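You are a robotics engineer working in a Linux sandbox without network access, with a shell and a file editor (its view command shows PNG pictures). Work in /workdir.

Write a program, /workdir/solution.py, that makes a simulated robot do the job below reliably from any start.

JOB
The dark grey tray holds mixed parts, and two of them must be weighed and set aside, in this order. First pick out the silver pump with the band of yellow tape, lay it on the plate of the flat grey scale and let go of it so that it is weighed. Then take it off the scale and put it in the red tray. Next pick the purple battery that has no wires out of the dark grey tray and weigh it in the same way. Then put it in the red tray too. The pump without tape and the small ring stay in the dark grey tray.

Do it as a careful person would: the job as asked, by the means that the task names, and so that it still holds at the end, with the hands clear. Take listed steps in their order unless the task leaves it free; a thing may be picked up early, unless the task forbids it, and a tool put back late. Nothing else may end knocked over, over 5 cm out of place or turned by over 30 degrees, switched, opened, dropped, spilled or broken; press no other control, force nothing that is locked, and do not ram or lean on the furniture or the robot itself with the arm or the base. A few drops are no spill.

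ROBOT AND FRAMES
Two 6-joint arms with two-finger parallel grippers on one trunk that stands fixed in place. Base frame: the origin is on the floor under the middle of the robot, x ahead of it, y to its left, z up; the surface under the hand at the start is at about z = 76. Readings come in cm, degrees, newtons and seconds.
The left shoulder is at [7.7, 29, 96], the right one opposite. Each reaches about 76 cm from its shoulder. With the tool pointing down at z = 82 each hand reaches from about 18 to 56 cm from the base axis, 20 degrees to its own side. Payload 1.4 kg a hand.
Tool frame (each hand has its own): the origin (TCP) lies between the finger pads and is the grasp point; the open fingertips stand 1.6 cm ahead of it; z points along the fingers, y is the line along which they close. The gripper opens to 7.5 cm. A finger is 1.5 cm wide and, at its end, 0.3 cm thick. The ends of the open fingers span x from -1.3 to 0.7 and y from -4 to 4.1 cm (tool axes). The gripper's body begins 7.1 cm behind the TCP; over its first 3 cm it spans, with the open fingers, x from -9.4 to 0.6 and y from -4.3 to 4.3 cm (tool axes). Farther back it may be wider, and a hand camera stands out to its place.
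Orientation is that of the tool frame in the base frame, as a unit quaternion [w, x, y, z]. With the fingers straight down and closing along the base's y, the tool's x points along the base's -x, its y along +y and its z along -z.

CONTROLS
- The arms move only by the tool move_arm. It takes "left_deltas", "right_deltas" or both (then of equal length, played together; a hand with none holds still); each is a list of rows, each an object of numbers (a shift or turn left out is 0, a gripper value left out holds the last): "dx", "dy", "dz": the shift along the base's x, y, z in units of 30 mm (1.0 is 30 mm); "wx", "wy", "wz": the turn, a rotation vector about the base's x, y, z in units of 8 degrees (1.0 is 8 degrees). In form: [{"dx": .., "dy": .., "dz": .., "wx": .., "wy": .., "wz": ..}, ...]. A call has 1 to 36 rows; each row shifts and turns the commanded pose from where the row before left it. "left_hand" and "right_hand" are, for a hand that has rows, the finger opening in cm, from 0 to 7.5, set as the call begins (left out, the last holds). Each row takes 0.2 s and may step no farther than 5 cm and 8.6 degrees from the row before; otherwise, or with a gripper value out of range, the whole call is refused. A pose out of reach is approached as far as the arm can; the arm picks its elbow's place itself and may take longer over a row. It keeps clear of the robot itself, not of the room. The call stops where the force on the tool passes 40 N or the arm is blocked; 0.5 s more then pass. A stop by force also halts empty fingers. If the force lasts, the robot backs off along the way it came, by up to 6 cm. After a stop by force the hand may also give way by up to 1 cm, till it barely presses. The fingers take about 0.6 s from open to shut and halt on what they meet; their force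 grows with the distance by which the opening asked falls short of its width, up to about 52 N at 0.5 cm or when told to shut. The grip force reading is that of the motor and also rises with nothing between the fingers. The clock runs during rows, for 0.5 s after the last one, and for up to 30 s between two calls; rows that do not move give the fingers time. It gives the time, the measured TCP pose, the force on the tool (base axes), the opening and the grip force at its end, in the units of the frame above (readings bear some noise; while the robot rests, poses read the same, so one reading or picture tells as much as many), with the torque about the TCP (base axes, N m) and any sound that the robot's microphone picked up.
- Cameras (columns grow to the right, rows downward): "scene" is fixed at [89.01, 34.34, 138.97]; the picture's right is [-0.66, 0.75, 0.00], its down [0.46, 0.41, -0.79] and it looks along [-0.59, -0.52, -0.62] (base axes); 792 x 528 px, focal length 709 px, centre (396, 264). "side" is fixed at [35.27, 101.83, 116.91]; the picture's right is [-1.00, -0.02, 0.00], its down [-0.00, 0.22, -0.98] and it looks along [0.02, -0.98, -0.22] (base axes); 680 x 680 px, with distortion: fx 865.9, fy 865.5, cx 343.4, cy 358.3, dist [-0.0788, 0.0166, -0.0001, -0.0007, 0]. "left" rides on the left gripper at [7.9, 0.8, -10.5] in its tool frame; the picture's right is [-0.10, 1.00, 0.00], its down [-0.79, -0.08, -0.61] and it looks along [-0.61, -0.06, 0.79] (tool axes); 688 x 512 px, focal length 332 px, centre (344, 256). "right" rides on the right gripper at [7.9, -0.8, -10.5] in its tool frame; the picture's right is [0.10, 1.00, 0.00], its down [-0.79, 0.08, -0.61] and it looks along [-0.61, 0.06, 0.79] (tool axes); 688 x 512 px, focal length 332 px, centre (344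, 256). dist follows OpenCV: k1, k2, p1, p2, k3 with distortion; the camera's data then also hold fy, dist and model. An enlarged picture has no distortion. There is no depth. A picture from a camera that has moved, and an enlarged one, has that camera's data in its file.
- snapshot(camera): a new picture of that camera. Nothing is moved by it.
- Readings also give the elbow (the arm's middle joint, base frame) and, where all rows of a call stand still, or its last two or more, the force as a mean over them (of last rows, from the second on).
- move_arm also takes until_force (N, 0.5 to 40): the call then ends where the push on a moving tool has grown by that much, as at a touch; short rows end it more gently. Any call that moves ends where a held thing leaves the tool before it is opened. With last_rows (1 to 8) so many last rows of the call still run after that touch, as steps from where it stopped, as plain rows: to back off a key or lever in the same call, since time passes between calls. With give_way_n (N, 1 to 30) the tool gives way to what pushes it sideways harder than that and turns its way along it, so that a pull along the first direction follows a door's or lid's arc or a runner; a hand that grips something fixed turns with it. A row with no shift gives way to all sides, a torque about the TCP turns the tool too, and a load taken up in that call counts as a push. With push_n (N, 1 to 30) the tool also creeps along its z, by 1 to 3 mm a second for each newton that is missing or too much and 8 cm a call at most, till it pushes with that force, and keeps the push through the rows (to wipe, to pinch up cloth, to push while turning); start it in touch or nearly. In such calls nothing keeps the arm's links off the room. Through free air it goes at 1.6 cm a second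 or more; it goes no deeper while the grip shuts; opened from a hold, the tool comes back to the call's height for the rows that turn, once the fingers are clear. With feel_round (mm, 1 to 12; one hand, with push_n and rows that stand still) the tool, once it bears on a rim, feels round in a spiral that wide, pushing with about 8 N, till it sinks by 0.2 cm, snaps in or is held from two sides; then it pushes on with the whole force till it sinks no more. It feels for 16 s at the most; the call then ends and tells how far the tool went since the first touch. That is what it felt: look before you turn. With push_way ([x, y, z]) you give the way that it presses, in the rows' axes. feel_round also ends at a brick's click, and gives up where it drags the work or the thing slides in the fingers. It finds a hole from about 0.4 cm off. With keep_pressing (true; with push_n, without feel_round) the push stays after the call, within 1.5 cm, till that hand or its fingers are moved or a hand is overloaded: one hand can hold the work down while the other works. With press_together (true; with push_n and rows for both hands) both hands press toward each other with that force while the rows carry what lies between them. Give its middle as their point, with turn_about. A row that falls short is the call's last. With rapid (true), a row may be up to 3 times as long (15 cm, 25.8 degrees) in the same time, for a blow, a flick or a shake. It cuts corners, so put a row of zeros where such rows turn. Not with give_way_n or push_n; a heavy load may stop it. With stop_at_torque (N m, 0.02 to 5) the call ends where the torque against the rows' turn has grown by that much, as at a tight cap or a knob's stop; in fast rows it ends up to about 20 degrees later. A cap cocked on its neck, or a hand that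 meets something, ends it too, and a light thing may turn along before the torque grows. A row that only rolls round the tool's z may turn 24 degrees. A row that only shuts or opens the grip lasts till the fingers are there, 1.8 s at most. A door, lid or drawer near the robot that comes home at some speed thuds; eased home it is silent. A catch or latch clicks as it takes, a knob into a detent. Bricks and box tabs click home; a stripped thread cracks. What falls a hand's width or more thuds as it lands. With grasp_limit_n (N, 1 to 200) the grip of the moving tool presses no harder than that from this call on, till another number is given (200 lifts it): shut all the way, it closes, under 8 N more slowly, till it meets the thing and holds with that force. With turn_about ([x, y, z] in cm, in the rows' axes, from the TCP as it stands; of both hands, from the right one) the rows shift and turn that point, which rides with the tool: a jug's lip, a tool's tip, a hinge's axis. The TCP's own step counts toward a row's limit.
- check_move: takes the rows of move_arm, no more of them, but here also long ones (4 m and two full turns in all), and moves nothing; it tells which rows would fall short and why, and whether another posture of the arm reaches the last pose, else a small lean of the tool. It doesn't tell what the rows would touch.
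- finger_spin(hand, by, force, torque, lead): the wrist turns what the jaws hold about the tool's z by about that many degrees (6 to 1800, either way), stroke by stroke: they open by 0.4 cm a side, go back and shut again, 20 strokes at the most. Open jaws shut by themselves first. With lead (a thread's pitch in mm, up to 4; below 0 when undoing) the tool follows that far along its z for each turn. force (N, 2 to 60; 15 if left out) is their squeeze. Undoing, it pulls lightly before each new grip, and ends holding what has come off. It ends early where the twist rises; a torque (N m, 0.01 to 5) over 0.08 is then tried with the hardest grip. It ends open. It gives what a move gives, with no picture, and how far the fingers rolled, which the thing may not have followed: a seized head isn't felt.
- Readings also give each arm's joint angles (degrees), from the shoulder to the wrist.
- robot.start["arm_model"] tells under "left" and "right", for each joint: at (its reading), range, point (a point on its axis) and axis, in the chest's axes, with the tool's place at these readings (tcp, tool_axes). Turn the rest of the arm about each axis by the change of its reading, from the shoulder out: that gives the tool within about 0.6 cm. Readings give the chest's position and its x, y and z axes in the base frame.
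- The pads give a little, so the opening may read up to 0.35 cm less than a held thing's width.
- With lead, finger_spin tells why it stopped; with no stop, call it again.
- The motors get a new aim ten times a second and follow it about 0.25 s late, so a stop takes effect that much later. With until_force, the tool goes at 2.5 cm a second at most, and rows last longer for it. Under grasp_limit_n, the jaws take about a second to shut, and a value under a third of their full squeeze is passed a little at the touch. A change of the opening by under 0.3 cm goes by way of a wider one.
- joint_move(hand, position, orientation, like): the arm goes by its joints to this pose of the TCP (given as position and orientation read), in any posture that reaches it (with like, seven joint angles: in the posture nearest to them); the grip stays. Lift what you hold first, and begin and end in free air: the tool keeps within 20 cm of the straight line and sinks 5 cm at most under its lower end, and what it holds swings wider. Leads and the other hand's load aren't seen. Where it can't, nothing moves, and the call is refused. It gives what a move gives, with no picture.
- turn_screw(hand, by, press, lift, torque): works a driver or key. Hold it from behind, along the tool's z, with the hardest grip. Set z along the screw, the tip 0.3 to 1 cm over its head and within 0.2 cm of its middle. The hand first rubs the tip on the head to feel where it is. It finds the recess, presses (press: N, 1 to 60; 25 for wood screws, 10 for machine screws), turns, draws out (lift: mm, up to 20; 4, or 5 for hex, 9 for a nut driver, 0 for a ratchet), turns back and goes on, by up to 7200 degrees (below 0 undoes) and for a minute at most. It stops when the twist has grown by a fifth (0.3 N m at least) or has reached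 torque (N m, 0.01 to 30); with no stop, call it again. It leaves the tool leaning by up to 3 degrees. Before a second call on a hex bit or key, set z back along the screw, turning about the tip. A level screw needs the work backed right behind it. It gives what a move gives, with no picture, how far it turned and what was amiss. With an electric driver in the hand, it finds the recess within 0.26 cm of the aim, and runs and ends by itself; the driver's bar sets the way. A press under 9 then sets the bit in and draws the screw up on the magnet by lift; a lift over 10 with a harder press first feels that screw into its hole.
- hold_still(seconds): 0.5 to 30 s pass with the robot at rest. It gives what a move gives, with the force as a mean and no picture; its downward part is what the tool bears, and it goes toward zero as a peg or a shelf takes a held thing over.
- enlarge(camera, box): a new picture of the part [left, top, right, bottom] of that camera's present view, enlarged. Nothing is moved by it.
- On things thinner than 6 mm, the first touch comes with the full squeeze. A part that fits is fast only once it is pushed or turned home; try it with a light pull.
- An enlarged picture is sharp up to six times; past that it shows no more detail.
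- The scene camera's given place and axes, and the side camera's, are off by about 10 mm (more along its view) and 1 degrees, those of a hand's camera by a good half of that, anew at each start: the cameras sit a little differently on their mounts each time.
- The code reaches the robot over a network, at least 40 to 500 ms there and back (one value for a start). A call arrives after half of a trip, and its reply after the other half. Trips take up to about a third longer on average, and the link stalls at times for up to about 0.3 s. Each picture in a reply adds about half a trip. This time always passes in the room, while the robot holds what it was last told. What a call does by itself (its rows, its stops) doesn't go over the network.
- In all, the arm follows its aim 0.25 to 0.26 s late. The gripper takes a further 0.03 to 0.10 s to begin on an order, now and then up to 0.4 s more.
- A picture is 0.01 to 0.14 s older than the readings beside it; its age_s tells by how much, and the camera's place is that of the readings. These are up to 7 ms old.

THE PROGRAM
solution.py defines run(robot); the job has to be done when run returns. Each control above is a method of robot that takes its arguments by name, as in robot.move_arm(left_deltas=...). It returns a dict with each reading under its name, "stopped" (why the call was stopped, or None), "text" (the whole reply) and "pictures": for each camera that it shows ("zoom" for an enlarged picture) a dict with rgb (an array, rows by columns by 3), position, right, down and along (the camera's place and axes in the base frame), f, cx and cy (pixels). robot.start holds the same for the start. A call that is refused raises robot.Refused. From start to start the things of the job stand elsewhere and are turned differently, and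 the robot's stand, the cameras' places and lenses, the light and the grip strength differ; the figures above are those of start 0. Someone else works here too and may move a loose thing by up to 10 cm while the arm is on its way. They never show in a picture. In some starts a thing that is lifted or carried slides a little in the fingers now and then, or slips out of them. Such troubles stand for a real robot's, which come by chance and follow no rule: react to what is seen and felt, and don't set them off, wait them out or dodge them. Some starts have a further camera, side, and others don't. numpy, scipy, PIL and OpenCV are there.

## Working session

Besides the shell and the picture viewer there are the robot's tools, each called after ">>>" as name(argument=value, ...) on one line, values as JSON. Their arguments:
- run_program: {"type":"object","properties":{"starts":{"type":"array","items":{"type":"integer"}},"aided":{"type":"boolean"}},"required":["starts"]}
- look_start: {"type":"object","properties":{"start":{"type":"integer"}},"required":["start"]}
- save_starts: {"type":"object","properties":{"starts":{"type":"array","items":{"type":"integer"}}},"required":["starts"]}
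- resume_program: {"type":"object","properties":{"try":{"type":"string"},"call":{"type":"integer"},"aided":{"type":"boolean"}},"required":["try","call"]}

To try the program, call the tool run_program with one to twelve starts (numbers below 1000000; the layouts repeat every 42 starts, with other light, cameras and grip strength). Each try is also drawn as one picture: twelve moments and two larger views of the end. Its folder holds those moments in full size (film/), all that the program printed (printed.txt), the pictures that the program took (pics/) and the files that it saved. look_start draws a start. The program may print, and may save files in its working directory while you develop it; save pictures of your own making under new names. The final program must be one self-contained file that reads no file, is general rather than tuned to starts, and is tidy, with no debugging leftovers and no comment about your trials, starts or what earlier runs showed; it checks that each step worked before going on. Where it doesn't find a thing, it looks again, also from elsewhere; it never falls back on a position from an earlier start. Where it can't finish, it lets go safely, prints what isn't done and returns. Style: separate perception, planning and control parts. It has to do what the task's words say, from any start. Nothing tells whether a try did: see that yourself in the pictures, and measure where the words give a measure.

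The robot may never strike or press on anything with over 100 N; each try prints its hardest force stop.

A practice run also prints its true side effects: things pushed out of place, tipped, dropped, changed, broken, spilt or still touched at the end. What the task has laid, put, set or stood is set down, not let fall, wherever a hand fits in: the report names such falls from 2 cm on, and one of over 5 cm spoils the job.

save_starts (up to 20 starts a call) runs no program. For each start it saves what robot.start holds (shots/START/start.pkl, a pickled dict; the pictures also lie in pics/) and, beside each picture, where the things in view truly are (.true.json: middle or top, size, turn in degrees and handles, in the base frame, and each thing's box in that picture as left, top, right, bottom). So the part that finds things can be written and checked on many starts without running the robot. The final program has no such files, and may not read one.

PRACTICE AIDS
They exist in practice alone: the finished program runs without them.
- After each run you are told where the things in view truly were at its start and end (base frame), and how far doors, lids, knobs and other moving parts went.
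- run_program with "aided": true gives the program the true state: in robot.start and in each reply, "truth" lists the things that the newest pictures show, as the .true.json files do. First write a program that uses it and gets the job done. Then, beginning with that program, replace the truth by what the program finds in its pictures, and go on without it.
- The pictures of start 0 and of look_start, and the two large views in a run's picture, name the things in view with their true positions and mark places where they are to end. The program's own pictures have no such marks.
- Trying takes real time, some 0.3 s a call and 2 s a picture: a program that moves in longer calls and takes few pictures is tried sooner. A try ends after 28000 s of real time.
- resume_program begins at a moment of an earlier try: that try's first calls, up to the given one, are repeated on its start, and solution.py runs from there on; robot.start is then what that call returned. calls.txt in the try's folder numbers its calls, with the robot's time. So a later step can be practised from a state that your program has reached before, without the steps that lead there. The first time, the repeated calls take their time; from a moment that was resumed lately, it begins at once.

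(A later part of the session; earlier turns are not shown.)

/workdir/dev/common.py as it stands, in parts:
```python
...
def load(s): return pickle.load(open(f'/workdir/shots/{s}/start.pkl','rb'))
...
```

```bash
cd /workdir; sed -n 1,300p src/50_control.py
```

```text
# ======================================================================================================
# Control
# ======================================================================================================

ROW_UNITS = np.array([3.0, 3.0, 3.0, 8.0, 8.0, 8.0])
MOST_ROWS = 36
TRAVEL_LEVEL = BENCH_Z + 10.5
CARRY_LEVEL = BENCH_Z + 6.5
GRIP_FORCE = 35.0
SETTLING_TIME = 2.5
ATTEMPTS = 10
SIDES = (0, 40, -40)
SURVEY_POINTS = [(47, -24), (47, 8), (30, 34), (33, -32), (55, -34), (46, 30), (33, 0), (57, -4), (42, -44)]


class Setback(Exception):
    """A step didn't work, and may be tried anew."""


class Shortfall(Setback):
    """The arm didn't get all the way."""


class Stuck(Exception):
    """The job can't go on."""


class Scene:
    """What is known about the things of the job."""

    def __init__(self):
        self.source, self.scale, self.target = Tray('dark grey tray', 'grey'), Scale(), Tray('red tray', 'red')
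        self.fixtures = [self.source, self.scale, self.target]
        self.parts = [Part('taped pump', 'yellow', 1.2, 3.04, 0.12, (-2.5, -0.28), (-2.5, -0.28, 2.16), 2.96),
                      Part('bare battery', 'purple', 0.72, 2.48, 0.06, (-2.48, 2.48))]
        self.bystander = BarePump()


class Hand:
    """One arm with its gripper and camera. Targets are true poses; the eye tells how the readings differ."""

    def __init__(self, robot, name):
        self.robot, self.name = robot, name
        start = robot.start
        self.arm = Arm(start['arm_model'][name], pose(np.transpose(start['chest axes']), start['chest position']))
        self._note(start)
        self.command = self.read
        self.first_picture = Picture(start['pictures'][name])
        self.eye = Eye(self.read, self.first_picture)
        self.load = self.hold = None

    def _note(self, reply):
        w, x, y, z = reply[self.name + '_orientation']
        self.read = pose(Rotation.from_quat([x, y, z, w]).as_matrix(), reply[self.name + '_position'])
        self.width = reply[self.name + '_gripper_width']

    @property
    def place(self):
        return corrected(self.read, self.eye.error)

    def aim(self, targets):
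        """The readings that go with true poses."""
        return corrected(targets, -self.eye.error)

    def strain(self, targets):
        return self.arm.strain(self.aim(targets)) + body_cost(targets)

    def snapshot(self):
        return Picture(self.robot.snapshot(camera=self.name)['pictures'][self.name])

    def enlarge(self, box):
        return Picture(self.robot.enlarge(camera=self.name, box=box)['pictures']['zoom'])

    def look(self):
        """A new picture, without the gripper and what it holds."""
        picture = self.eye.past_gripper(self.snapshot(), self.width)
        if self.load:
            return picture.masked(picture.cover(inv(self.hold @ self.eye.mount), self.load.lumps(), 8))
        return picture

    def follow(self, commands, opening=None, **options):
        """Plays commanded poses, one to a row."""
        if opening is not None:
            options[self.name + '_hand'] = float(min(opening, WIDE_OPEN))
        commands = np.array([self.command, *self.arm.drawn_in(np.array([*commands, commands[-1]]))])
        rows = [dict(zip(('dx', 'dy', 'dz', 'wx', 'wy', 'wz'), row.tolist()))
                for row in difference(commands[1:], commands[:-1]) / ROW_UNITS]
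        for first in range(0, len(rows), MOST_ROWS):
            reply = self.robot.move_arm(**{self.name + '_deltas': rows[first:first + MOST_ROWS]}, **options)
            self._note(reply)
            if reply['stopped']:
                self.command = self.read
                raise Setback(reply['stopped'])
            if 'out of reach' in reply['text']:
                self.command = self.read
                raise Shortfall('the arm fell short')
        self.command = commands[-1]

    def travel(self, target, opening=None, level=TRAVEL_LEVEL):
        """A long move through free air."""
        self.follow(self.arm.path(self.command, self.aim(target), level, 2.2 if self.load else 3.2), opening)

    def nudge(self, target, stride=1.0):
        """A short, straight move by what still lacks, which makes up for the joints' sag and play."""
        change = difference(target, self.place)
        length = max(norm(change[:3]), norm(change[3:]) / 3)
        start = self.arm.taut(self.command, self.read, change / max(length, 1))
        self.follow(corrected(start, np.outer(np.linspace(0, 1, int(length / stride) + 2), change)))

    def sink(self, target, tolerance):
        """Goes down by ever smaller steps, since the joints move in jerks and must not overshoot."""
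        for _ in range(30):
            lack, lag, across = (target - self.place)[:3, 3], (self.read - self.command)[:3, 3], target[:3, 1]
            is_blocked = lag[2] > 1.55 or norm(lag[:2]) > 1.8
            if -lack[2] < tolerance + 0.25 * is_blocked:
                break
            if is_blocked:
                raise Setback('the fingers met something')
            step = np.clip(0.45 * (-lack[2] - 0.15), 0.07, 0.6)
            self.follow([shifted(self.command, 0.35 * (lack @ across) * across - step * lift_way(target))])

    def ease(self):
        """Takes most of the push off the joints, so that none of them slips on later."""
        self.follow([corrected(self.read, 0.3 * difference(self.command, self.read))])

    def lift_off(self):
        """Raises the tool just clear of the floor, without ever pressing on it."""
        height = self.place[2, 3] + 0.5
        for _ in range(10):
            self.follow([self.arm.raised(self.command, 0.35)])
            if self.place[2, 3] > height:
                break

    def rise(self, height):
        """Up till the TCP is this high. Open fingers first leave along their length."""
        if not self.load and self.place[2, 3] < height - 3:
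            self.nudge(shifted(self.place, 2 * lift_way(self.place)), 0.5)
        if self.place[2, 3] < height - 0.5:
            self.nudge(shifted(self.place, (height - self.place[2, 3]) * UP))

    def touch_down(self, target):
        """Goes down till something holds the hand back, and eases off. Gives the height over the target."""
        self.nudge(shifted(target, 0.4 * UP))
        free = self.read[2, 3] - self.command[2, 3]
        for _ in range(9):
            before = self.read[2, 3]
            self.follow([shifted(self.command, -0.3 * UP)])
            height, pressed = self.place[2, 3] - target[2, 3], self.read[2, 3] - self.command[2, 3] - free
            if before - self.read[2, 3] < 0.12 and pressed > 0.4 + ramp(height, 0.4, 0.9):
                self.follow([shifted(self.command, pressed * UP)])
                break
        return height

    def set_fingers(self, opening):
        self.follow([self.command] * 5, opening, grasp_limit_n=GRIP_FORCE)

    def underside(self):
        """The height of the lowest point of the part that is held."""
        return apply(self.place @ inv(self.hold), self.load.axis_points())[:, 2].min() - self.load.radius

    def park(self):
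        side = np.sign(self.arm.base[1])
        self.travel(shifted(DOWN, [27, 41 * side, 98]), None if self.load else WIDE_OPEN)


class Job:
    """The steps of the job, each with its checks."""

    def __init__(self, robot):
        self.robot, self.scene = robot, Scene()
        self.hands = [Hand(robot, 'left'), Hand(robot, 'right')]
        self.hand = self.hands[1]
        self.planner, self.misses = Planner(self.hands, self.scene), []
        self.open_steps = [(part, goal) for part in self.scene.parts for goal in (self.scene.scale, self.scene.target)]

    def work(self):
        self.get_ready()
        home = self.note_bystander()
        while self.open_steps:
            self.deliver(*self.open_steps[0])
            self.open_steps, self.misses = self.open_steps[1:], []
        for part in self.scene.parts[:-1]:
            self.open_steps = [(part, self.scene.target)]
            if not self.rests_on(part, self.scene.target):
                self.deliver(part, self.scene.target)
            self.open_steps = []
        if home:
            self.restore_bystander(*home)

    def use(self, hand):
        """Only one hand at a time is over the work."""
        if hand is not self.hand:
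            self.hand.park()
            self.hand = hand

    # ---- looking ----

    def get_ready(self):
        """Moves both hands aside, calibrates their cameras and finds the trays and the scale."""
        for hand in self.hands:
            hand.park()
            pictures = [hand.first_picture, hand.snapshot()]
            hand.eye.calibrate(pictures)
            for picture in pictures:
                self.discover(hand.eye, hand.eye.past_gripper(picture, WIDE_OPEN))
        for fixture in reversed(self.scene.fixtures):
            self.find(fixture)

    def discover(self, eye, picture):
        """Looks in a picture for the fixtures that haven't been seen yet."""
        for fixture in self.scene.fixtures:
            if fixture.place is None:
                eye.detect(picture, fixture)

    def look_at(self, point, distance, side=0, way=-UP):
        """A picture of a point on the bench, or None if no hand can take one."""
        hand, tool = self.planner.view(np.r_[point[:2], BENCH_Z + 1], distance, side, way, self.hand)
        if hand is None:
            return None
        self.use(hand)
        with suppress(Shortfall):
            hand.travel(tool, None if hand.load else WIDE_OPEN)
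        return hand.look()

    def inspect(self, fixture, side=0):
        """A picture with the fixture in its middle, or None if the fixture isn't about where it was."""
        for _ in range(3):
            before = fixture.place[:3, 3]
            picture = self.look_at(before, fixture.viewing_distance, side)
            if picture is None or not self.hand.eye.detect(picture, fixture, strict=True):
                return None
            if norm(fixture.place[:3, 3] - before) < 4:
                return picture
        return None

    def find(self, fixture, side=0):
        """Looks for a fixture where it was last seen, and then all over the bench; gives a near picture."""
        points = SURVEY_POINTS * 2
        if fixture.place is not None:
            for swing in SIDES:
                if picture := self.inspect(fixture, side + swing):
                    return picture
            points = [*(fixture.place[:2, 3] + grid([-7, 7], [-8, 8])), *points]
        for k, point in enumerate(points):
            picture = self.look_at(point, 37, side if k < len(SURVEY_POINTS) else side + 40)
            if picture and self.hand.eye.detect(picture, fixture) and (picture := self.inspect(fixture, side)):
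                return picture
        raise Stuck(f'the {fixture.name} was not found')

    def look_over(self, holder, point, side):
        """A near picture of a fixture, or of a point on the bench."""
        if holder is not Bench:
            return self.find(holder, side)
        picture = self.look_at(point, Tray.viewing_distance, side)
        for fixture in self.scene.fixtures if picture else []:
            self.hand.eye.track(picture, fixture)
        return picture

    def locate(self, part):
        """Looks for a part where it should be, then from other sides and round about; gives a near picture."""
        holder = part.holder or self.scene.source
        expected = (part if part.holder else holder).place[:2, 3]
        looks = [(holder, expected, side) for side in SIDES]
        looks += [(Bench, expected + offset, 0) for offset in grid([-8, 8], [-9, 9])]
        looks += [(fixture, fixture.place[:2, 3], 0) for fixture in self.scene.fixtures]
        looks += [(Bench, point, 0) for point in SURVEY_POINTS]
        followed = []
        while looks:
            holder, point, side = looks.pop(0)
            picture = self.look_over(holder, point, side)
            sightings = self.hand.eye.detect_part(picture, part, self.scene.fixtures + [Bench]) if picture else []
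            for each in sightings:
                if each.holder is holder and (holder is not Bench or norm(each.point - point) < 6):
                    part.holder, part.local = each.holder, each.local
                    return picture
            leads = [each for each in sightings if all(norm(each.point - old) > 3 for old in followed)]
            if leads:
                lead = min(leads, key=lambda each: norm(each.point - expected))
                followed.append(lead.point)
                looks[:0] = [(lead.holder, lead.point, side) for side in SIDES]
        raise Stuck(f'the {part.name} was not found')

    def rests_on(self, part, goal):
        """Whether the part is seen to lie still on the goal for a while, with the hands off it."""
        for _ in range(4):
            self.locate(part)
            if part.holder is not goal or not goal.bears(part):
                return False
            before = part.place[:3, 3]
            self.robot.hold_still(seconds=SETTLING_TIME)
            seen = self.hand.eye.track_part(self.hand.look(), part, self.scene.fixtures)
            if seen and norm(part.place[:3, 3] - before) < 0.3:
                return True
        return False

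    # ---- picking ----

    def deliver(self, part, goal):
        """Takes a part from wherever it lies and lays it on the goal, till it is seen to rest there.
```

```bash
cd /workdir; sed -n 300,600p src/50_control.py
```

```text
        A part that has been laid there is left alone. One that has fallen there gets two tries at being laid anew.
        """
        for _ in range(ATTEMPTS):
            try:
                self.recover()
                if self.hand.load:
                    self.lay(part, goal)
                elif part.holder is not goal or not goal.bears(part) or len(self.misses) == 1:
                    self.lay(part, self.pick(part, goal))
                if self.rests_on(part, goal):
                    return
            except Setback as setback:
                print(f'Trying anew with the {part.name}: {setback}')
        raise Stuck(f'the {part.name} could not be brought to the {goal.name}')

    def pick(self, part, goal):
        """Lifts the part. Gives where to take it: to the goal, or first to the scale if no grasp goes all the way."""
        picture = self.locate(part)
        clutter = self.hand.eye.clutter(picture, part)
        for goal, lean in ((goal, EASY_LEAN), (self.scene.scale, EASY_LEAN), (self.scene.scale, part.most_lean)):
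            if grasp := self.planner.grasp(part, goal, lean, clutter, self.misses):
                break
        else:
            raise Setback('no grasp is within reach')
        self.grip(part, grasp)
        hand = self.hand
        gripped, escape = hand.place, self.planner.escape(hand, clutter)
        hand.lift_off()
        hand.nudge(shifted(gripped, escape + 1.4 * UP), 0.4)
        self.lift()
        return goal

    def grip(self, part, grasp):
        self.misses.append(part.place @ grasp.approach)
        self.use(grasp.hand)
        hand = self.hand
        self.approach(part, grasp)
        hand.sink(part.place @ grasp.approach, 0.08)
        hand.ease()
        hand.set_fingers(0)
        if abs(hand.width - 2 * part.grip_half(grasp.hold)) > 0.5:
            hand.set_fingers(grasp.opening)
            raise Setback('the fingers missed it')
        hand.load, hand.hold, self.misses = part, grasp.hold, []

    def approach(self, part, grasp):
        """Brings the open fingers down to just over the part, looking at it anew at every stage."""
        hand, holder = self.hand, part.holder
        rim = 2 * part.radius if isinstance(holder, Scale) else Tray.height - holder.floor
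        nearest = min(self.scene.fixtures, key=lambda each: norm(each.place[:3, 3] - part.place[:3, 3]))
        anchor = nearest if holder is Bench else holder

        def target(height=None):
            tool = part.place @ grasp.approach
            return shifted(tool, (height or hand.place[2, 3] - tool[2, 3]) * lift_way(tool))

        def look(from_above=None):
            picture, on_anchor = hand.look(), inv(anchor.place) @ part.place
            anchored, is_low = hand.eye.track(picture, anchor), from_above is not None
            part.local = inv(holder.place) @ anchor.place @ on_anchor
            if not hand.eye.track_part(picture, part, self.scene.fixtures, anchored, may_be_hidden=is_low):
                raise Setback('it is not where it was')
            if is_low and apart(part.place, from_above)[0] > 1.5:
                raise Setback('it is moving away')
            return part.place

        hand.travel(target(rim + 3.5), grasp.opening)
        first_seen = look()
        for height, tolerance in ((rim + 0.8, 0.3), (1.8 * part.radius + 0.3, 0.16), (0.7, 0.12)):
            if height > 1:
                hand.nudge(target(height))
            else:
                hand.sink(target(height), 0.15)
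            look(first_seen)
            for _ in range(3):
                along, across = np.abs((inv(hand.place) @ target())[:2, 3])
                if across > tolerance or along > 3 * tolerance:
                    hand.nudge(target())
                    look(first_seen)

    def lift(self):
        """Raises the held part till all of it is above the trays' rims."""
        hand = self.hand
        hand.rise(CARRY_LEVEL + hand.place[2, 3] - hand.underside())
        self.check_load()
        hand.rise(CARRY_LEVEL + hand.place[2, 3] - hand.underside())

    def check_load(self):
        """Makes sure that the part is still held, and sees how it sits in the fingers."""
        hand = self.hand
        if hand.width < EMPTY_WIDTH:
            raise Setback('it slipped out')
        hand.hold = hand.eye.held_part(hand.snapshot(), hand.load, hand.hold)

    # ---- laying ----

    def carry(self, part, goal):
        """Takes the held part over a free spot of the goal. Gives that spot, in the goal's frame."""
        hand = self.hand
        for _ in range(4):
            spot = self.planner.laying(hand, part, goal)
            if spot is None:
                self.put_back()
                raise Setback(f'the {goal.name} is out of reach')
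            above = shifted(goal.place @ spot @ hand.hold, (CARRY_LEVEL - BENCH_Z - goal.floor) * UP)
            hand.travel(above, level=above[2, 3])
            self.check_load()
            picture = hand.look()
            if not hand.eye.track(picture, goal):
                self.find(goal)
            elif not any(self.has_moved(picture, other) for other in self.scene.parts
                         if other is not part and other.holder is goal):
                return spot
        raise Setback(f'the {goal.name} is not as it was')

    def has_moved(self, picture, part):
        """Whether the picture shows a part at another place in its holder; if so, that place is noted."""
        for each in self.hand.eye.detect_part(picture, part, [part.holder, Bench])[:1]:
            if each.holder is part.holder and norm(each.point - part.place[:2, 3]) > 0.8:
                part.local = each.local
                return True
        return False

    def lay(self, part, goal):
        hand, spot = self.hand, self.carry(part, goal)

        def target(height):
            return shifted(goal.place @ spot @ hand.hold, height * UP)

        for stage, height in enumerate((4.6, 2.0) if isinstance(goal, Tray) else (2.0,)):
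            hand.nudge(target(height))
            self.check_load()
            if not hand.eye.track(hand.look(), goal) and stage == 0:
                raise Setback(f'the {goal.name} is not where it was')
        if hand.touch_down(target(0)) > 1.2:
            raise Setback('it met something on the way down')
        self.release(goal)

    def put_back(self):
        """Lays the held part down where it was taken from."""
        hand, part = self.hand, self.hand.load
        tool = part.place @ hand.hold
        above = shifted(tool, (CARRY_LEVEL - BENCH_Z - part.holder.floor) * UP)
        hand.travel(above, level=above[2, 3])
        hand.nudge(shifted(tool, 2 * UP))
        hand.touch_down(tool)
        self.release(part.holder)

    def release(self, holder):
        """Opens the fingers a little, then as far as there is room, and leaves upward."""
        hand, part = self.hand, self.hand.load
        self.unload(holder)
        hand.set_fingers(max(hand.width, 2 * part.grip_half(hand.hold)) + 0.5)
        opening = self.planner.widest_opening(hand, part)
        if opening > hand.width + 0.35:
            hand.set_fingers(opening)
        hand.rise(TRAVEL_LEVEL)

    def unload(self, holder):
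        """Notes that the part that was held now lies under the hand."""
        hand, part = self.hand, self.hand.load
        part.holder, hand.load = holder, None
        part.local = levelled(inv(holder.place) @ hand.place @ inv(hand.hold), holder.floor + part.radius)

    # ---- the pump that is to stay as it is ----

    def see_bystander(self):
        """Finds the bare pump in the dark tray, and gives the picture."""
        scene = self.scene
        for side in SIDES:
            picture = self.find(scene.source, side)
            if self.hand.eye.sweep(picture, scene.bystander, scene.source, scene.parts):
                return picture
        raise Setback('it was not found')

    def note_bystander(self):
        """The bare pump's place in its tray and its roll, before anything is touched; or None."""
        self.locate(self.scene.parts[0])
        with suppress(Setback):
            pump = self.scene.bystander
            self.see_bystander()
            return pump.local, self.measure_roll(pump)
        return None

    def restore_bystander(self, home, home_roll):
        """A jolt sets the bare pump rolling. If that has happened, it is turned back to how it lay."""
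        pump = self.scene.bystander
        with suppress(Setback):
            self.see_bystander()
            distance, heading = apart(pump.local, home)
            if distance < 0.35 and heading < 15:
                return
        for _ in range(ATTEMPTS + int(180 / pump.flat)):
            try:
                self.recover()
                if self.hand.load:
                    self.put_back()
                picture = self.see_bystander()
                clutter, (distance, heading) = self.hand.eye.clutter(picture, pump), apart(pump.local, home)
                angle = (home_roll - self.measure_roll(pump) + 180) % 360 - 180
                if np.hypot(angle, heading) < 20 and distance < 4:
                    return
                self.turn_back(pump, home, angle, clutter)
            except Setback as setback:
                print(f'Trying anew with the {pump.name}: {setback}')
        raise Stuck(f'the {pump.name} could not be turned back to how it lay')

    def measure_roll(self, pump):
        """How far a pump has rolled about its axis, from close looks from both sides."""
        scores = []
        for side in (1, -1):
            way = unit(pump.place[:3, :3] @ [0.5, 0.35 * side, -1])
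            picture = self.look_at(pump.place[:3, 3], Tray.viewing_distance, 30 * side, way)
            if picture and self.hand.eye.track(picture, pump.holder):
                close = self.hand.enlarge(self.hand.eye.box_round(picture, pump))
                scores.append(self.hand.eye.roll_scores(close, pump))
        if not scores:
            raise Setback('it could not be seen closely')
        return ROLLS[sum(scores).argmax()]

    def turn_back(self, pump, home, angle, clutter):
        """Turns a pump about its axis by the angle or by some of it, without taking it out of its tray."""
        tray = pump.holder
        grasp, spot = self.planner.regrasp(pump, home, angle, clutter, self.misses)
        if grasp is None:
            raise Stuck(f'the {pump.name} has rolled, and no hand can turn it back')
        self.grip(pump, grasp)
        hand = self.hand
        hand.lift_off()
        hand.nudge(shifted(hand.place, 0.6 * UP))
        for height in (1.1, 0.9):
            hand.nudge(shifted(tray.place @ spot @ hand.hold, height * UP))
            hand.eye.track(hand.look(), tray)
        self.check_load()
        hand.touch_down(tray.place @ spot @ hand.hold)
        self.release(tray)

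    # ---- after a setback, and at the end ----

    def recover(self):
        """Brings the hand into free air, and notes where a part that slipped out has gone."""
        hand = self.hand
        if hand.load:
            hand.set_fingers(0)
            if hand.width < EMPTY_WIDTH:
                self.unload(Bench)
        if hand.load:
            self.lift()
        else:
            hand.rise(TRAVEL_LEVEL)

    def finish(self):
        """Sets down whatever is still held, takes the hand clear and tells what isn't done."""
        for _ in range(3):
            try:
                self.recover()
                if self.hand.load:
                    self.put_back()
                self.hand.park()
                break
            except (Setback, self.robot.Refused) as reason:
                print(f'Trouble on the way out: {reason}')
        for part, goal in self.open_steps:
            print(f'Not done: bringing the {part.name} to the {goal.name}.')


def run(robot):
    job = Job(robot)
    try:
        job.work()
    except Exception as reason:  # whatever stops the job, the hands must still let go safely
        print(f'Stopping: {reason}')
    job.finish()
```

```bash
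cd /workdir; cat src/devlog.py src/rolltest.py; ls runs | tail -20; ls runs/039_1413 2>/dev/null | head -20
```

```text
# ---- development log ----
import pickle as _pk, time as _tm, traceback as _tb
_L = open('log.txt', 'w')
_S = dict(t=0, truth={}, n=0, shots=[], calls=[], moves=[], last=None)
np.set_printoptions(precision=2, suppress=True, linewidth=220)
def _log(*a):
    print('%6.1f' % _S['t'], *a, file=_L, flush=True)
def _yaw(T): return np.degrees(np.arctan2(T[1, 0], T[0, 0]))
def _p(T): return '(%.2f %.2f %.2f y%.1f p%.1f)' % (*T[:3, 3], _yaw(T), np.degrees(np.arcsin(np.clip(T[2, 0], -1, 1))))
_N = {'dark grey tray': 'pump tray', 'red tray': 'reject tray', 'scale': 'bench scale', 'taped pump': 'yellow-taped pump', 'bare battery': 'bare battery cell', 'bare pump': 'bare pump'}
def _true(o):
    t = _S['truth'].get(_N.get(o.name))
    if o is Bench: return Bench.place
    if not t: return None
    if isinstance(o, Part): return flat_pose(*t['centre'], t['yaw']) @ flat_pose(-1.29 if o.nozzle else 0, 0, 0, 0)
    return flat_pose(*t['centre'][:2], BENCH_Z, t['yaw'] + 90)
def _cmp(o, holder=None, local=None):
    T = _true(o)
    if T is None: return ''
    if isinstance(o, Part):
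        H = _true(holder)
        if H is None: return ''
        if H[:3, 0] @ holder.place[:3, 0] < 0: H = H @ spin(2, 180)
        return 'TRUE ' + _p(inv(H) @ T)
    return 'TRUE ' + _p(T)
class _R:
    def __init__(s, r): s.r = r; s.start = r.start; s.Refused = r.Refused; s._t(r.start)
    def _t(s, rep):
        _S['t'] = rep.get('t', _S['t']); _S['last'] = rep
        for t in rep.get('truth') or []: _S['truth'][t['name']] = t
    def __getattr__(s, n):
        def f(**k):
            rep = getattr(s.r, n)(**k); _S['n'] += 1; s._t(rep)
            odd = [l for l in rep.get('text', '').split('\n') if not l.startswith(('t:', 'left_', 'right_', 'chest', 'left joints', 'right joints', 'truth')) and n != 'snapshot' and len(l) < 400]
            if odd: _log('#%d' % _S['n'], n, 'TEXT', odd)
            return rep
        return f
def _wrap(cls, name, after):
    o = getattr(cls, name)
    def f(self, *a, **k):
        t0 = _tm.process_time(); pre = _state(self, a) if cls is Eye else None; _F.clear() if cls is Eye else None
        r = o(self, *a, **k)
        after(self, a, r, _tm.process_time() - t0)
        if pre: _S['calls'].append((name, pre, _state(self, a), _S['n'], dict(_S['truth'])))
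        return r
    setattr(cls, name, f)
def _obj(o):
    if isinstance(o, Picture): return ('pic', o.k, np.packbits(o.hidden))
    if isinstance(o, Part): return ('part', o.name, _obj(o.holder), None if o.local is None else o.local.copy())
    if isinstance(o, (Tray, Scale)) or o is Bench: return ('fix', o.name, o.place)
    if isinstance(o, list): return [_obj(x) for x in o]
    return o
def _state(e, a): return dict(eye={k: _obj(v) for k, v in e.__dict__.items()}, args=[_obj(x) for x in a])
_pi = Picture.__init__
def _pinit(self, shot):
    _pi(self, shot); self.k = len(_S['shots'])
    _S['shots'].append({**shot, 'rgb': cv2.imencode('.png', shot['rgb'])[1]})
Picture.__init__ = _pinit
_F = []
_fit = fit
def fit(*a, **k):
    r = _fit(*a, **k); _F.append('%.0f/%.0f/%.0f' % (100 * r.support, 100 * r.tint, 100 * r.shown)); return r
_wrap(Eye, 'calibrate', lambda s, a, r, t: _log('calibrate', r, _F, difference(s.mount, s.reported_mount)))
for _n in ('track', 'detect'):
    _wrap(Eye, _n, lambda s, a, r, t, _n=_n: _log(' ', _n, 'pic%d' % a[0].k, a[1].name, r, ' '.join(_F), *((_p(a[1].place), _cmp(a[1]), 'err', s.error) if r else ()), '%.1fs' % t))
_wrap(Eye, 'track_part', lambda s, a, r, t: _log('  track_part', 'pic%d' % a[0].k, r, ' '.join(_F), _p(a[1].local), _cmp(a[1], a[1].holder)))
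_wrap(Eye, 'detect_part', lambda s, a, r, t: _log('  detect_part', 'pic%d' % a[0].k, a[1].name, ' '.join(_F), *[(x[0].name, _p(x[1]), _cmp(a[1], x[0])) for x in r], '%.1fs' % t))
_wrap(Eye, 'held_part', lambda s, a, r, t: _log('  held_part', 'pic%d' % a[0].k, ' '.join(_F), 'KEPT' if r is a[2] else _p(a[2] @ inv(r))))
_wrap(Eye, 'sweep', lambda s, a, r, t: _log('  sweep', 'pic%d' % a[0].k, r, ' '.join(_F), r and (_p(a[1].local), _cmp(a[1], a[2]))))
_wrap(Eye, 'roll_scores', lambda s, a, r, t: _log('  roll_scores', 'pic%d' % a[0].k, ' '.join(_F), ROLLS[r.argmax()], '%.2f' % r.max(), 'TRUE', _S['truth'].get('bare pump', {}).get('tilt')))
_wrap(Job, 'measure_roll', lambda s, a, r, t: _log('ROLL', r, 'TRUE', _S['truth'].get('bare pump', {}).get('tilt')))
_wrap(Eye, 'clutter', lambda s, a, r, t: _log('  clutter', len(r)))
def _ori(T):
    R = T[:3, :3] @ DOWN[:3, :3]; y, r, p = Rotation.from_matrix(R).as_euler('ZXY', degrees=True); return '[%.2f %.2f %.2f yaw%.1f roll%.1f pitch%.1f]' % (*T[:3, 3], y, r, -p)
_wrap(Planner, 'grasp', lambda s, a, r, t: _log('PLAN grasp', a[0].name, '->', a[1].name, r and (r.hand.name, _ori(r.approach), 'open %.2f' % r.opening, r.hand.arm.joints(a[0].place @ r.approach)), '%.1fs' % t))
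_wrap(Planner, 'regrasp', lambda s, a, r, t: _log('PLAN regrasp', a[2], r[0] and (r[0].hand.name, _ori(r[0].approach), _ori(r[1] @ r[0].hold), _p(r[1])), '%.1fs' % t))
_wrap(Planner, 'laying', lambda s, a, r, t: _log('PLAN laying', a[2].name, None if r is None else (_p(r), _ori(a[2].place @ r @ a[0].hold), a[0].arm.joints(a[2].place @ r @ a[0].hold)), '%.1fs' % t))
_wrap(Hand, 'follow', lambda s, a, r, t: _log('#%d' % _S['n'], s.name[0], len(a[0]), _ori(s.place), 'lag', difference(s.read, s.command), 'w%.2f' % s.width, 'g%.0f' % _S['last'][s.name + '_gripper_force'], 'F', np.round(_S['last'][s.name + '_wrist_force'])))
_wrap(Hand, 'follow', lambda s, a, r, t: _S['moves'].append((s.name, _S['n'], s.arm.joints(np.array(a[0])), s.arm.joints(s.read), s.load and s.load.name)))
def _enter(cls, name):
    o = getattr(cls, name)
    def f(self, *a, **k):
        _log('>', name, *[x.name if hasattr(x, 'name') else _ori(x) if getattr(x, 'shape', 0) == (4, 4) else x for x in a if not isinstance(x, Picture)])
        return o(self, *a, **k)
    setattr(cls, name, f)
_wrap(Planner, 'escape', lambda s, a, r, t: _log('PLAN escape', r))
for _n in ('deliver', 'pick', 'lay', 'locate', 'find', 'look_at', 'put_back', 'rests_on'): _enter(Job, _n)
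for _n in ('touch_down', 'nudge', 'park', 'sink', 'lift_off'): _enter(Hand, _n)
def _watch(s, a, r, t):
    if 'truth' in s.robot.start:
        s.robot.snapshot(camera=s.name)
        _log('   WATCH', r, *[(n[:6], _S['truth'][n]['centre'], _S['truth'][n]['yaw'], _S['truth'][n].get('tilt')) for n in ('yellow-taped pump', 'bare battery cell', 'bare pump') if n in _S['truth']])
for _n in ('set_fingers', 'rise', 'touch_down', 'lift_off'): _wrap(Hand, _n, _watch)
_si = Setback.__init__
def _sinit(s, *a): _si(s, *a); _log('SETBACK', *a)
Setback.__init__ = _sinit
_run = run
def run(robot):
    try:
        _run(_R(robot))
    except Exception:
        _log(_tb.format_exc()); raise
    finally:
        _log('END'); _pk.dump(dict(shots=_S['shots'], calls=_S['calls']), open('log.pkl', 'wb')); _pk.dump(_S['moves'], open('moves.pkl', 'wb'))


# ---- development: pushes the bare pump against the walls, to test the turning back ----
def _work(self):
    self.get_ready()
    home = self.note_bystander()
    sc = self.scene
    for part in sc.parts:
        self.deliver(part, sc.target)
    self.open_steps = []
    pump, tray = sc.bystander, sc.source
    for way, high in ((1, 1.5), (1, 0.9)) if int(self.robot.start['left_position'][0] * 100) % 2 else ((1, 1.9), (-1, 1.5)):
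        self.see_bystander(); self.use(self.hands[0]); hand = self.hand
        side = way * np.sign(home[0][1, 3]); x, y = pump.local[:2, 3]
        def at(y, z): return tray.place @ flat_pose(x, y, tray.floor + z + 1.5, 0 if home[0][0, 0] > 0 else 180) @ spin(1, -20) @ DOWN
        hand.travel(at(y - side * 2.1, 6), 0); hand.eye.track(hand.look(), tray)
        hand.nudge(at(y - side * 2.1, high + 1)); hand.eye.track(hand.look(), tray); hand.nudge(at(y - side * 2.1, high))
        hand.nudge(at(side * 2.55, high), 0.3); hand.nudge(at(side * 2.0, high + 0.5)); hand.rise(TRAVEL_LEVEL)
        _log('PUSHED')
        try:
            self.restore_bystander(*home)
        except Stuck as reason:
            print('Stuck', reason)
Job.work = _work
035_start158
035_start32
035_start74
036_start1008
036_start1053
036_start1098
036_start1143
036_start1188
036_start1233
036_start1278
036_start1323
036_start1368
036_start1413
036_start1458
036_start1502
038_start1413
039_start1413
039_start1502
039_start2000
039_start2011
```

```bash
cd /workdir; ls runs/039_start1413 | head; cat > /tmp/td.py <<'E'
import glob,re,numpy as np
fr=[]
for f in sorted(glob.glob('/workdir/runs/0[23]*/log.txt')+glob.glob('/workdir/runs/0[23]*/*/log.txt')):
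    L=open(f).read().split('\n')
    for i,l in enumerate(L):
        if '> touch_down' in l:
            for m in L[i+1:i+4]:
                g=re.search(r'lag \[([^\]]*)\]',m)
                if g:
                    v=np.array(g.group(1).split(),float); fr.append((v[2],np.hypot(v[0],v[1]),f.split('/')[3],l.split()[0])); break
a=np.array([x[0] for x in fr]); print(len(a),np.percentile(a,[0,5,25,50,75,95,99,100]))
print(sorted(fr)[-10:])
b=np.array([x[1] for x in fr]); print(np.percentile(b,[0,5,25,50,75,95,99,100]))
E
python3 /tmp/td.py; grep -n "" runs/039_start1413/log.txt | awk '$2>376 && $2<392' | cut -c1-220
```

```text
calls.txt
film
film.png
log.pkl
log.txt
moves.pkl
pics
printed.txt
solution.py
299 [-1.41   -0.275   0.315   0.48    0.635   0.872   1.0346  5.96  ]
[(np.float64(0.96), np.float64(0.208806130178211), '031_start215', '426.0'), (np.float64(1.01), np.float64(0.38013155617496425), '032_start135', '411.6'), (np.float64(1.02), np.float64(0.23021728866442676), '031_start215', '316.5'), (np.float64(1.02), np.float64(0.5240229002629561), '039_start1413', '469.4'), (np.float64(1.03), np.float64(0.13), '021_start24', '152.0'), (np.float64(1.03), np.float64(0.37107950630558945), '022_start13', '263.2'), (np.float64(1.03), np.float64(0.46173585522460786), '035_start74', '519.4'), (np.float64(1.26), np.float64(0.6612110101926616), '029_start87', '516.8'), (np.float64(1.78), np.float64(0.6706713054842887), '039_start1413', '379.2'), (np.float64(5.96), np.float64(1.2615070352558482), '039_start1413', '399.0')]
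[0.02236068 0.0535655  0.13095676 0.20808652 0.32870762 0.47136581
 0.66140022 1.26150704]
428: 376.1 #256 l 3 [39.45 -26.48 83.28 yaw-53.9 roll0.2 pitch41.1] lag [ 0.17  0.32  0.3   0.04 -0.04  0.36] w1.28 g29 F [-5.  8. -0.]
429: 376.1   held_part pic62 69/79/100 71/79/100 (0.34 -0.01 0.04 y-0.3 p4.4)
430: 376.1   track pic63 red tray True 85/80/89 (40.66 -31.29 76.00 y139.9 p0.0) TRUE (41.00 -30.30 76.00 y-41.0 p0.0) err [ 0.    0.   -1.18  3.36 -0.58  0.  ] 0.7s
431: 376.1 > nudge [39.50 -27.22 80.66 yaw-54.3 roll-0.2 pitch45.9]
432: 379.2 #259 l 4 [39.50 -27.32 80.55 yaw-54.3 roll-0.2 pitch46.1] lag [ 0.03  0.46 -1.41  1.1   0.6   0.51] w1.28 g29 F [ 5. -8. -1.]
433: 379.2   held_part pic64 37/63/100 75/68/100 (-0.07 0.03 1.35 y-0.5 p28.1)
434: 379.2   track pic65 red tray True 91/76/82 (40.79 -31.43 76.00 y139.9 p0.0) TRUE (41.00 -30.30 76.00 y-41.0 p0.0) err [ 0.    0.   -1.36  3.51 -0.35  0.  ] 0.6s
435: 379.2 > touch_down [39.70 -27.40 77.40 yaw-54.0 roll-0.8 pitch74.0]
436: 379.2 > nudge [39.70 -27.40 77.80 yaw-54.0 roll-0.8 pitch74.0]
437: 383.7 #262 l 11 [39.54 -27.16 80.99 yaw-54.9 roll0.3 pitch68.8] lag [-0.23  0.63  1.78  5.62  3.18  0.21] w1.28 g29 F [-7. 12. 25.]
438: 384.6 #263 l 1 [39.56 -27.15 80.97 yaw-54.8 roll0.4 pitch68.8] lag [-0.21  0.64  2.06  5.7   3.14  0.28] w1.28 g28 F [-8. 15. 27.]
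439: 385.6 #264 l 1 [39.56 -27.15 80.95 yaw-54.9 roll0.3 pitch68.8] lag [-0.21  0.64  2.34  5.68  3.14  0.13] w1.28 g28 F [-11.  17.  28.]
440: 386.6 #265 l 1 [39.56 -27.15 80.91 yaw-54.8 roll0.4 pitch68.8] lag [-0.21  0.64  2.6   5.7   3.14  0.28] w1.28 g28 F [-12.  19.  30.]
441: 387.5 #266 move_arm TEXT ['stops so far: 1, the hardest at 40 N', 'stopped in row 2 (left hand): the force on the tool passed its limit at 40 N (the readings are from after the stop); the commanded pose is now the m
442: 387.5 SETBACK stopped in row 2 (left hand): the force on the tool passed its limit at 40 N (the readings are from after the stop); the commanded pose is now the measured one
443: 389.3 #267 move_arm TEXT ['stops so far: 1, the hardest at 40 N']
444: 389.3 #267 l 5 [39.19 -26.88 80.58 yaw-55.1 roll0.6 pitch66.4] lag [ 0.01 -0.01  0.03 -0.13 -0.04 -0.03] w1.28 g29 F [ 0. -1.  4.]
445: 389.3    WATCH None ('yellow', [40.9, -31.4, 77.5], -42.0, 150) ('bare b', [40.3, -26.9, 79.3], -56.0, 35) ('bare p', [50.1, 15.3, 77.5], -1.0, 0)
446: 389.3 > nudge [39.19 -26.88 83.30 yaw-55.1 roll0.6 pitch66.4]
447: 391.0 #269 move_arm TEXT ['stops so far: 1, the hardest at 40 N']
448: 391.0 #269 l 4 [39.56 -27.34 83.71 yaw-55.2 roll0.3 pitch69.1] lag [ 0.28 -0.3  -0.48 -1.85 -0.94  0.01] w1.28 g29 F [ 1. -4. -2.]
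449: 391.0    WATCH None ('yellow', [40.9, -31.4, 77.5], -42.0, 150) ('bare b', [40.6, -27.5, 82.3], -56.0, 37) ('bare p', [50.1, 15.3, 77.5], -1.0, 0)
450: 391.0   held_part pic66 61/83/100 65/90/100 (-0.13 -0.01 -0.16 y-0.5 p1.9)
451: 391.0    WATCH None ('yellow', [40.9, -31.4, 77.5], -42.0, 150) ('bare b', [40.6, -27.5, 82.3], -56.0, 37) ('bare p', [50.1, 15.3, 77.5], -1.0, 0)
452: 391.0 > lay bare battery red tray
453: 391.0 PLAN laying red tray None 0.1s
454: 391.0 > put_back
```

```bash
cd /workdir/dev; cat > /tmp/v.py <<'E'
import pickle,cv2,numpy as np
d=pickle.load(open('/workdir/runs/039_start1413/log.pkl','rb'))
ims=[]
for k in (60,62,64,66):
    im=cv2.imdecode(d['shots'][k]['rgb'],1)[...,::-1]
    ims.append(cv2.resize(im[120:440,200:520],None,fx=1.5,fy=1.5))
cv2.imwrite('/tmp/a.png',np.vstack([np.hstack(ims[:2]),np.hstack(ims[2:])]))
E
python3 /tmp/v.py; grep -n "held_part" ../runs/039_start1413/log.txt | cut -c1-200
```

```text
300: 273.3   held_part pic39 83/91/100 88/91/100 (-0.24 0.02 0.61 y1.1 p-1.1)
305: 279.4   held_part pic40 89/95/100 89/95/100 (-0.08 -0.02 0.01 y-0.1 p-0.7)
309: 282.7   held_part pic42 86/95/100 87/97/100 (-0.00 0.00 -0.00 y-0.1 p-0.1)
313: 286.4   held_part pic44 87/86/100 89/86/100 (-0.05 0.00 0.05 y0.2 p0.3)
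419: 366.7   held_part pic59 71/82/100 71/82/100 (0.15 0.01 -0.06 y-0.5 p-1.2)
424: 372.4   held_part pic60 73/74/100 71/74/100 (0.44 -0.01 0.20 y-0.0 p0.8)
429: 376.1   held_part pic62 69/79/100 71/79/100 (0.34 -0.01 0.04 y-0.3 p4.4)
433: 379.2   held_part pic64 37/63/100 75/68/100 (-0.07 0.03 1.35 y-0.5 p28.1)
450: 391.0   held_part pic66 61/83/100 65/90/100 (-0.13 -0.01 -0.16 y-0.5 p1.9)
570: 459.4   held_part pic72 73/86/100 71/94/100 (0.18 -0.00 -0.02 y0.1 p1.1)
576: 466.1   held_part pic73 67/85/100 68/85/100 (-0.19 0.03 -0.08 y-0.4 p-0.6)
581: 469.4   held_part pic75 72/84/100 71/87/100 (-0.05 0.01 -0.01 y-0.3 p-0.5)
702: 537.1   held_part pic83 61/88/100 73/87/100 (-0.54 -0.04 -0.37 y0.6 p-23.1)
711: 543.4   held_part pic84 83/90/100 72/84/100 (-0.19 0.07 0.34 y1.6 p7.6)
717: 547.5   held_part pic86 76/92/100 75/92/100 (0.01 0.02 -0.00 y0.9 p1.0)
722: 550.9   held_part pic88 67/85/100 64/86/100 (0.24 0.01 -0.00 y0.3 p1.5)
915: 666.4   held_part pic110 86/94/100 85/93/100 (-0.35 0.03 0.40 y0.2 p-0.8)
1037: 735.9   held_part pic123 82/86/100 82/86/100 (-0.83 0.04 0.45 y-0.4 p-1.9)
1157: 806.9   held_part pic136 86/89/100 86/89/100 (-0.67 0.03 0.44 y-0.5 p-1.2)
1277: 878.4   held_part pic149 85/90/100 85/90/100 (-0.64 0.03 0.37 y-0.4 p-1.5)
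1397: 948.8   held_part pic162 85/91/100 86/91/100 (-0.72 0.03 0.40 y-0.4 p-1.1)
1514:1015.5   held_part pic174 81/88/100 81/88/100 (-0.59 0.03 0.30 y-0.2 p-1.3)
1634:1083.2   held_part pic187 84/88/100 82/88/100 (-0.46 0.03 0.19 y-0.1 p-0.8)
1762:1155.6   held_part pic200 84/91/100 84/91/100 (-0.71 0.03 0.40 y-0.3 p-1.5)
1883:1226.1   held_part pic212 78/91/100 78/91/100 (-0.72 0.03 0.31 y-0.2 p-1.7)
1998:1292.5   held_part pic224 82/90/100 83/91/100 (-0.50 0.03 0.24 y-0.1 p-1.2)
2117:1361.7   held_part pic236 85/91/100 85/91/100 (-0.61 0.03 0.33 y-0.3 p-1.1)
2234:1427.4   held_part pic248 82/91/100 81/91/100 (-0.62 0.02 0.34 y-0.4 p-1.7)
2362:1500.4   held_part pic261 75/90/100 76/90/100 (-1.01 0.04 0.23 y-0.3 p-2.2)
2477:1566.1   held_part pic273 82/89/100 83/89/100 (-0.52 0.03 0.15 y-0.2 p-1.4)
2596:1635.0   held_part pic285 85/91/100 85/91/100 (-0.70 0.02 -0.25 y-0.3 p-2.3)
```

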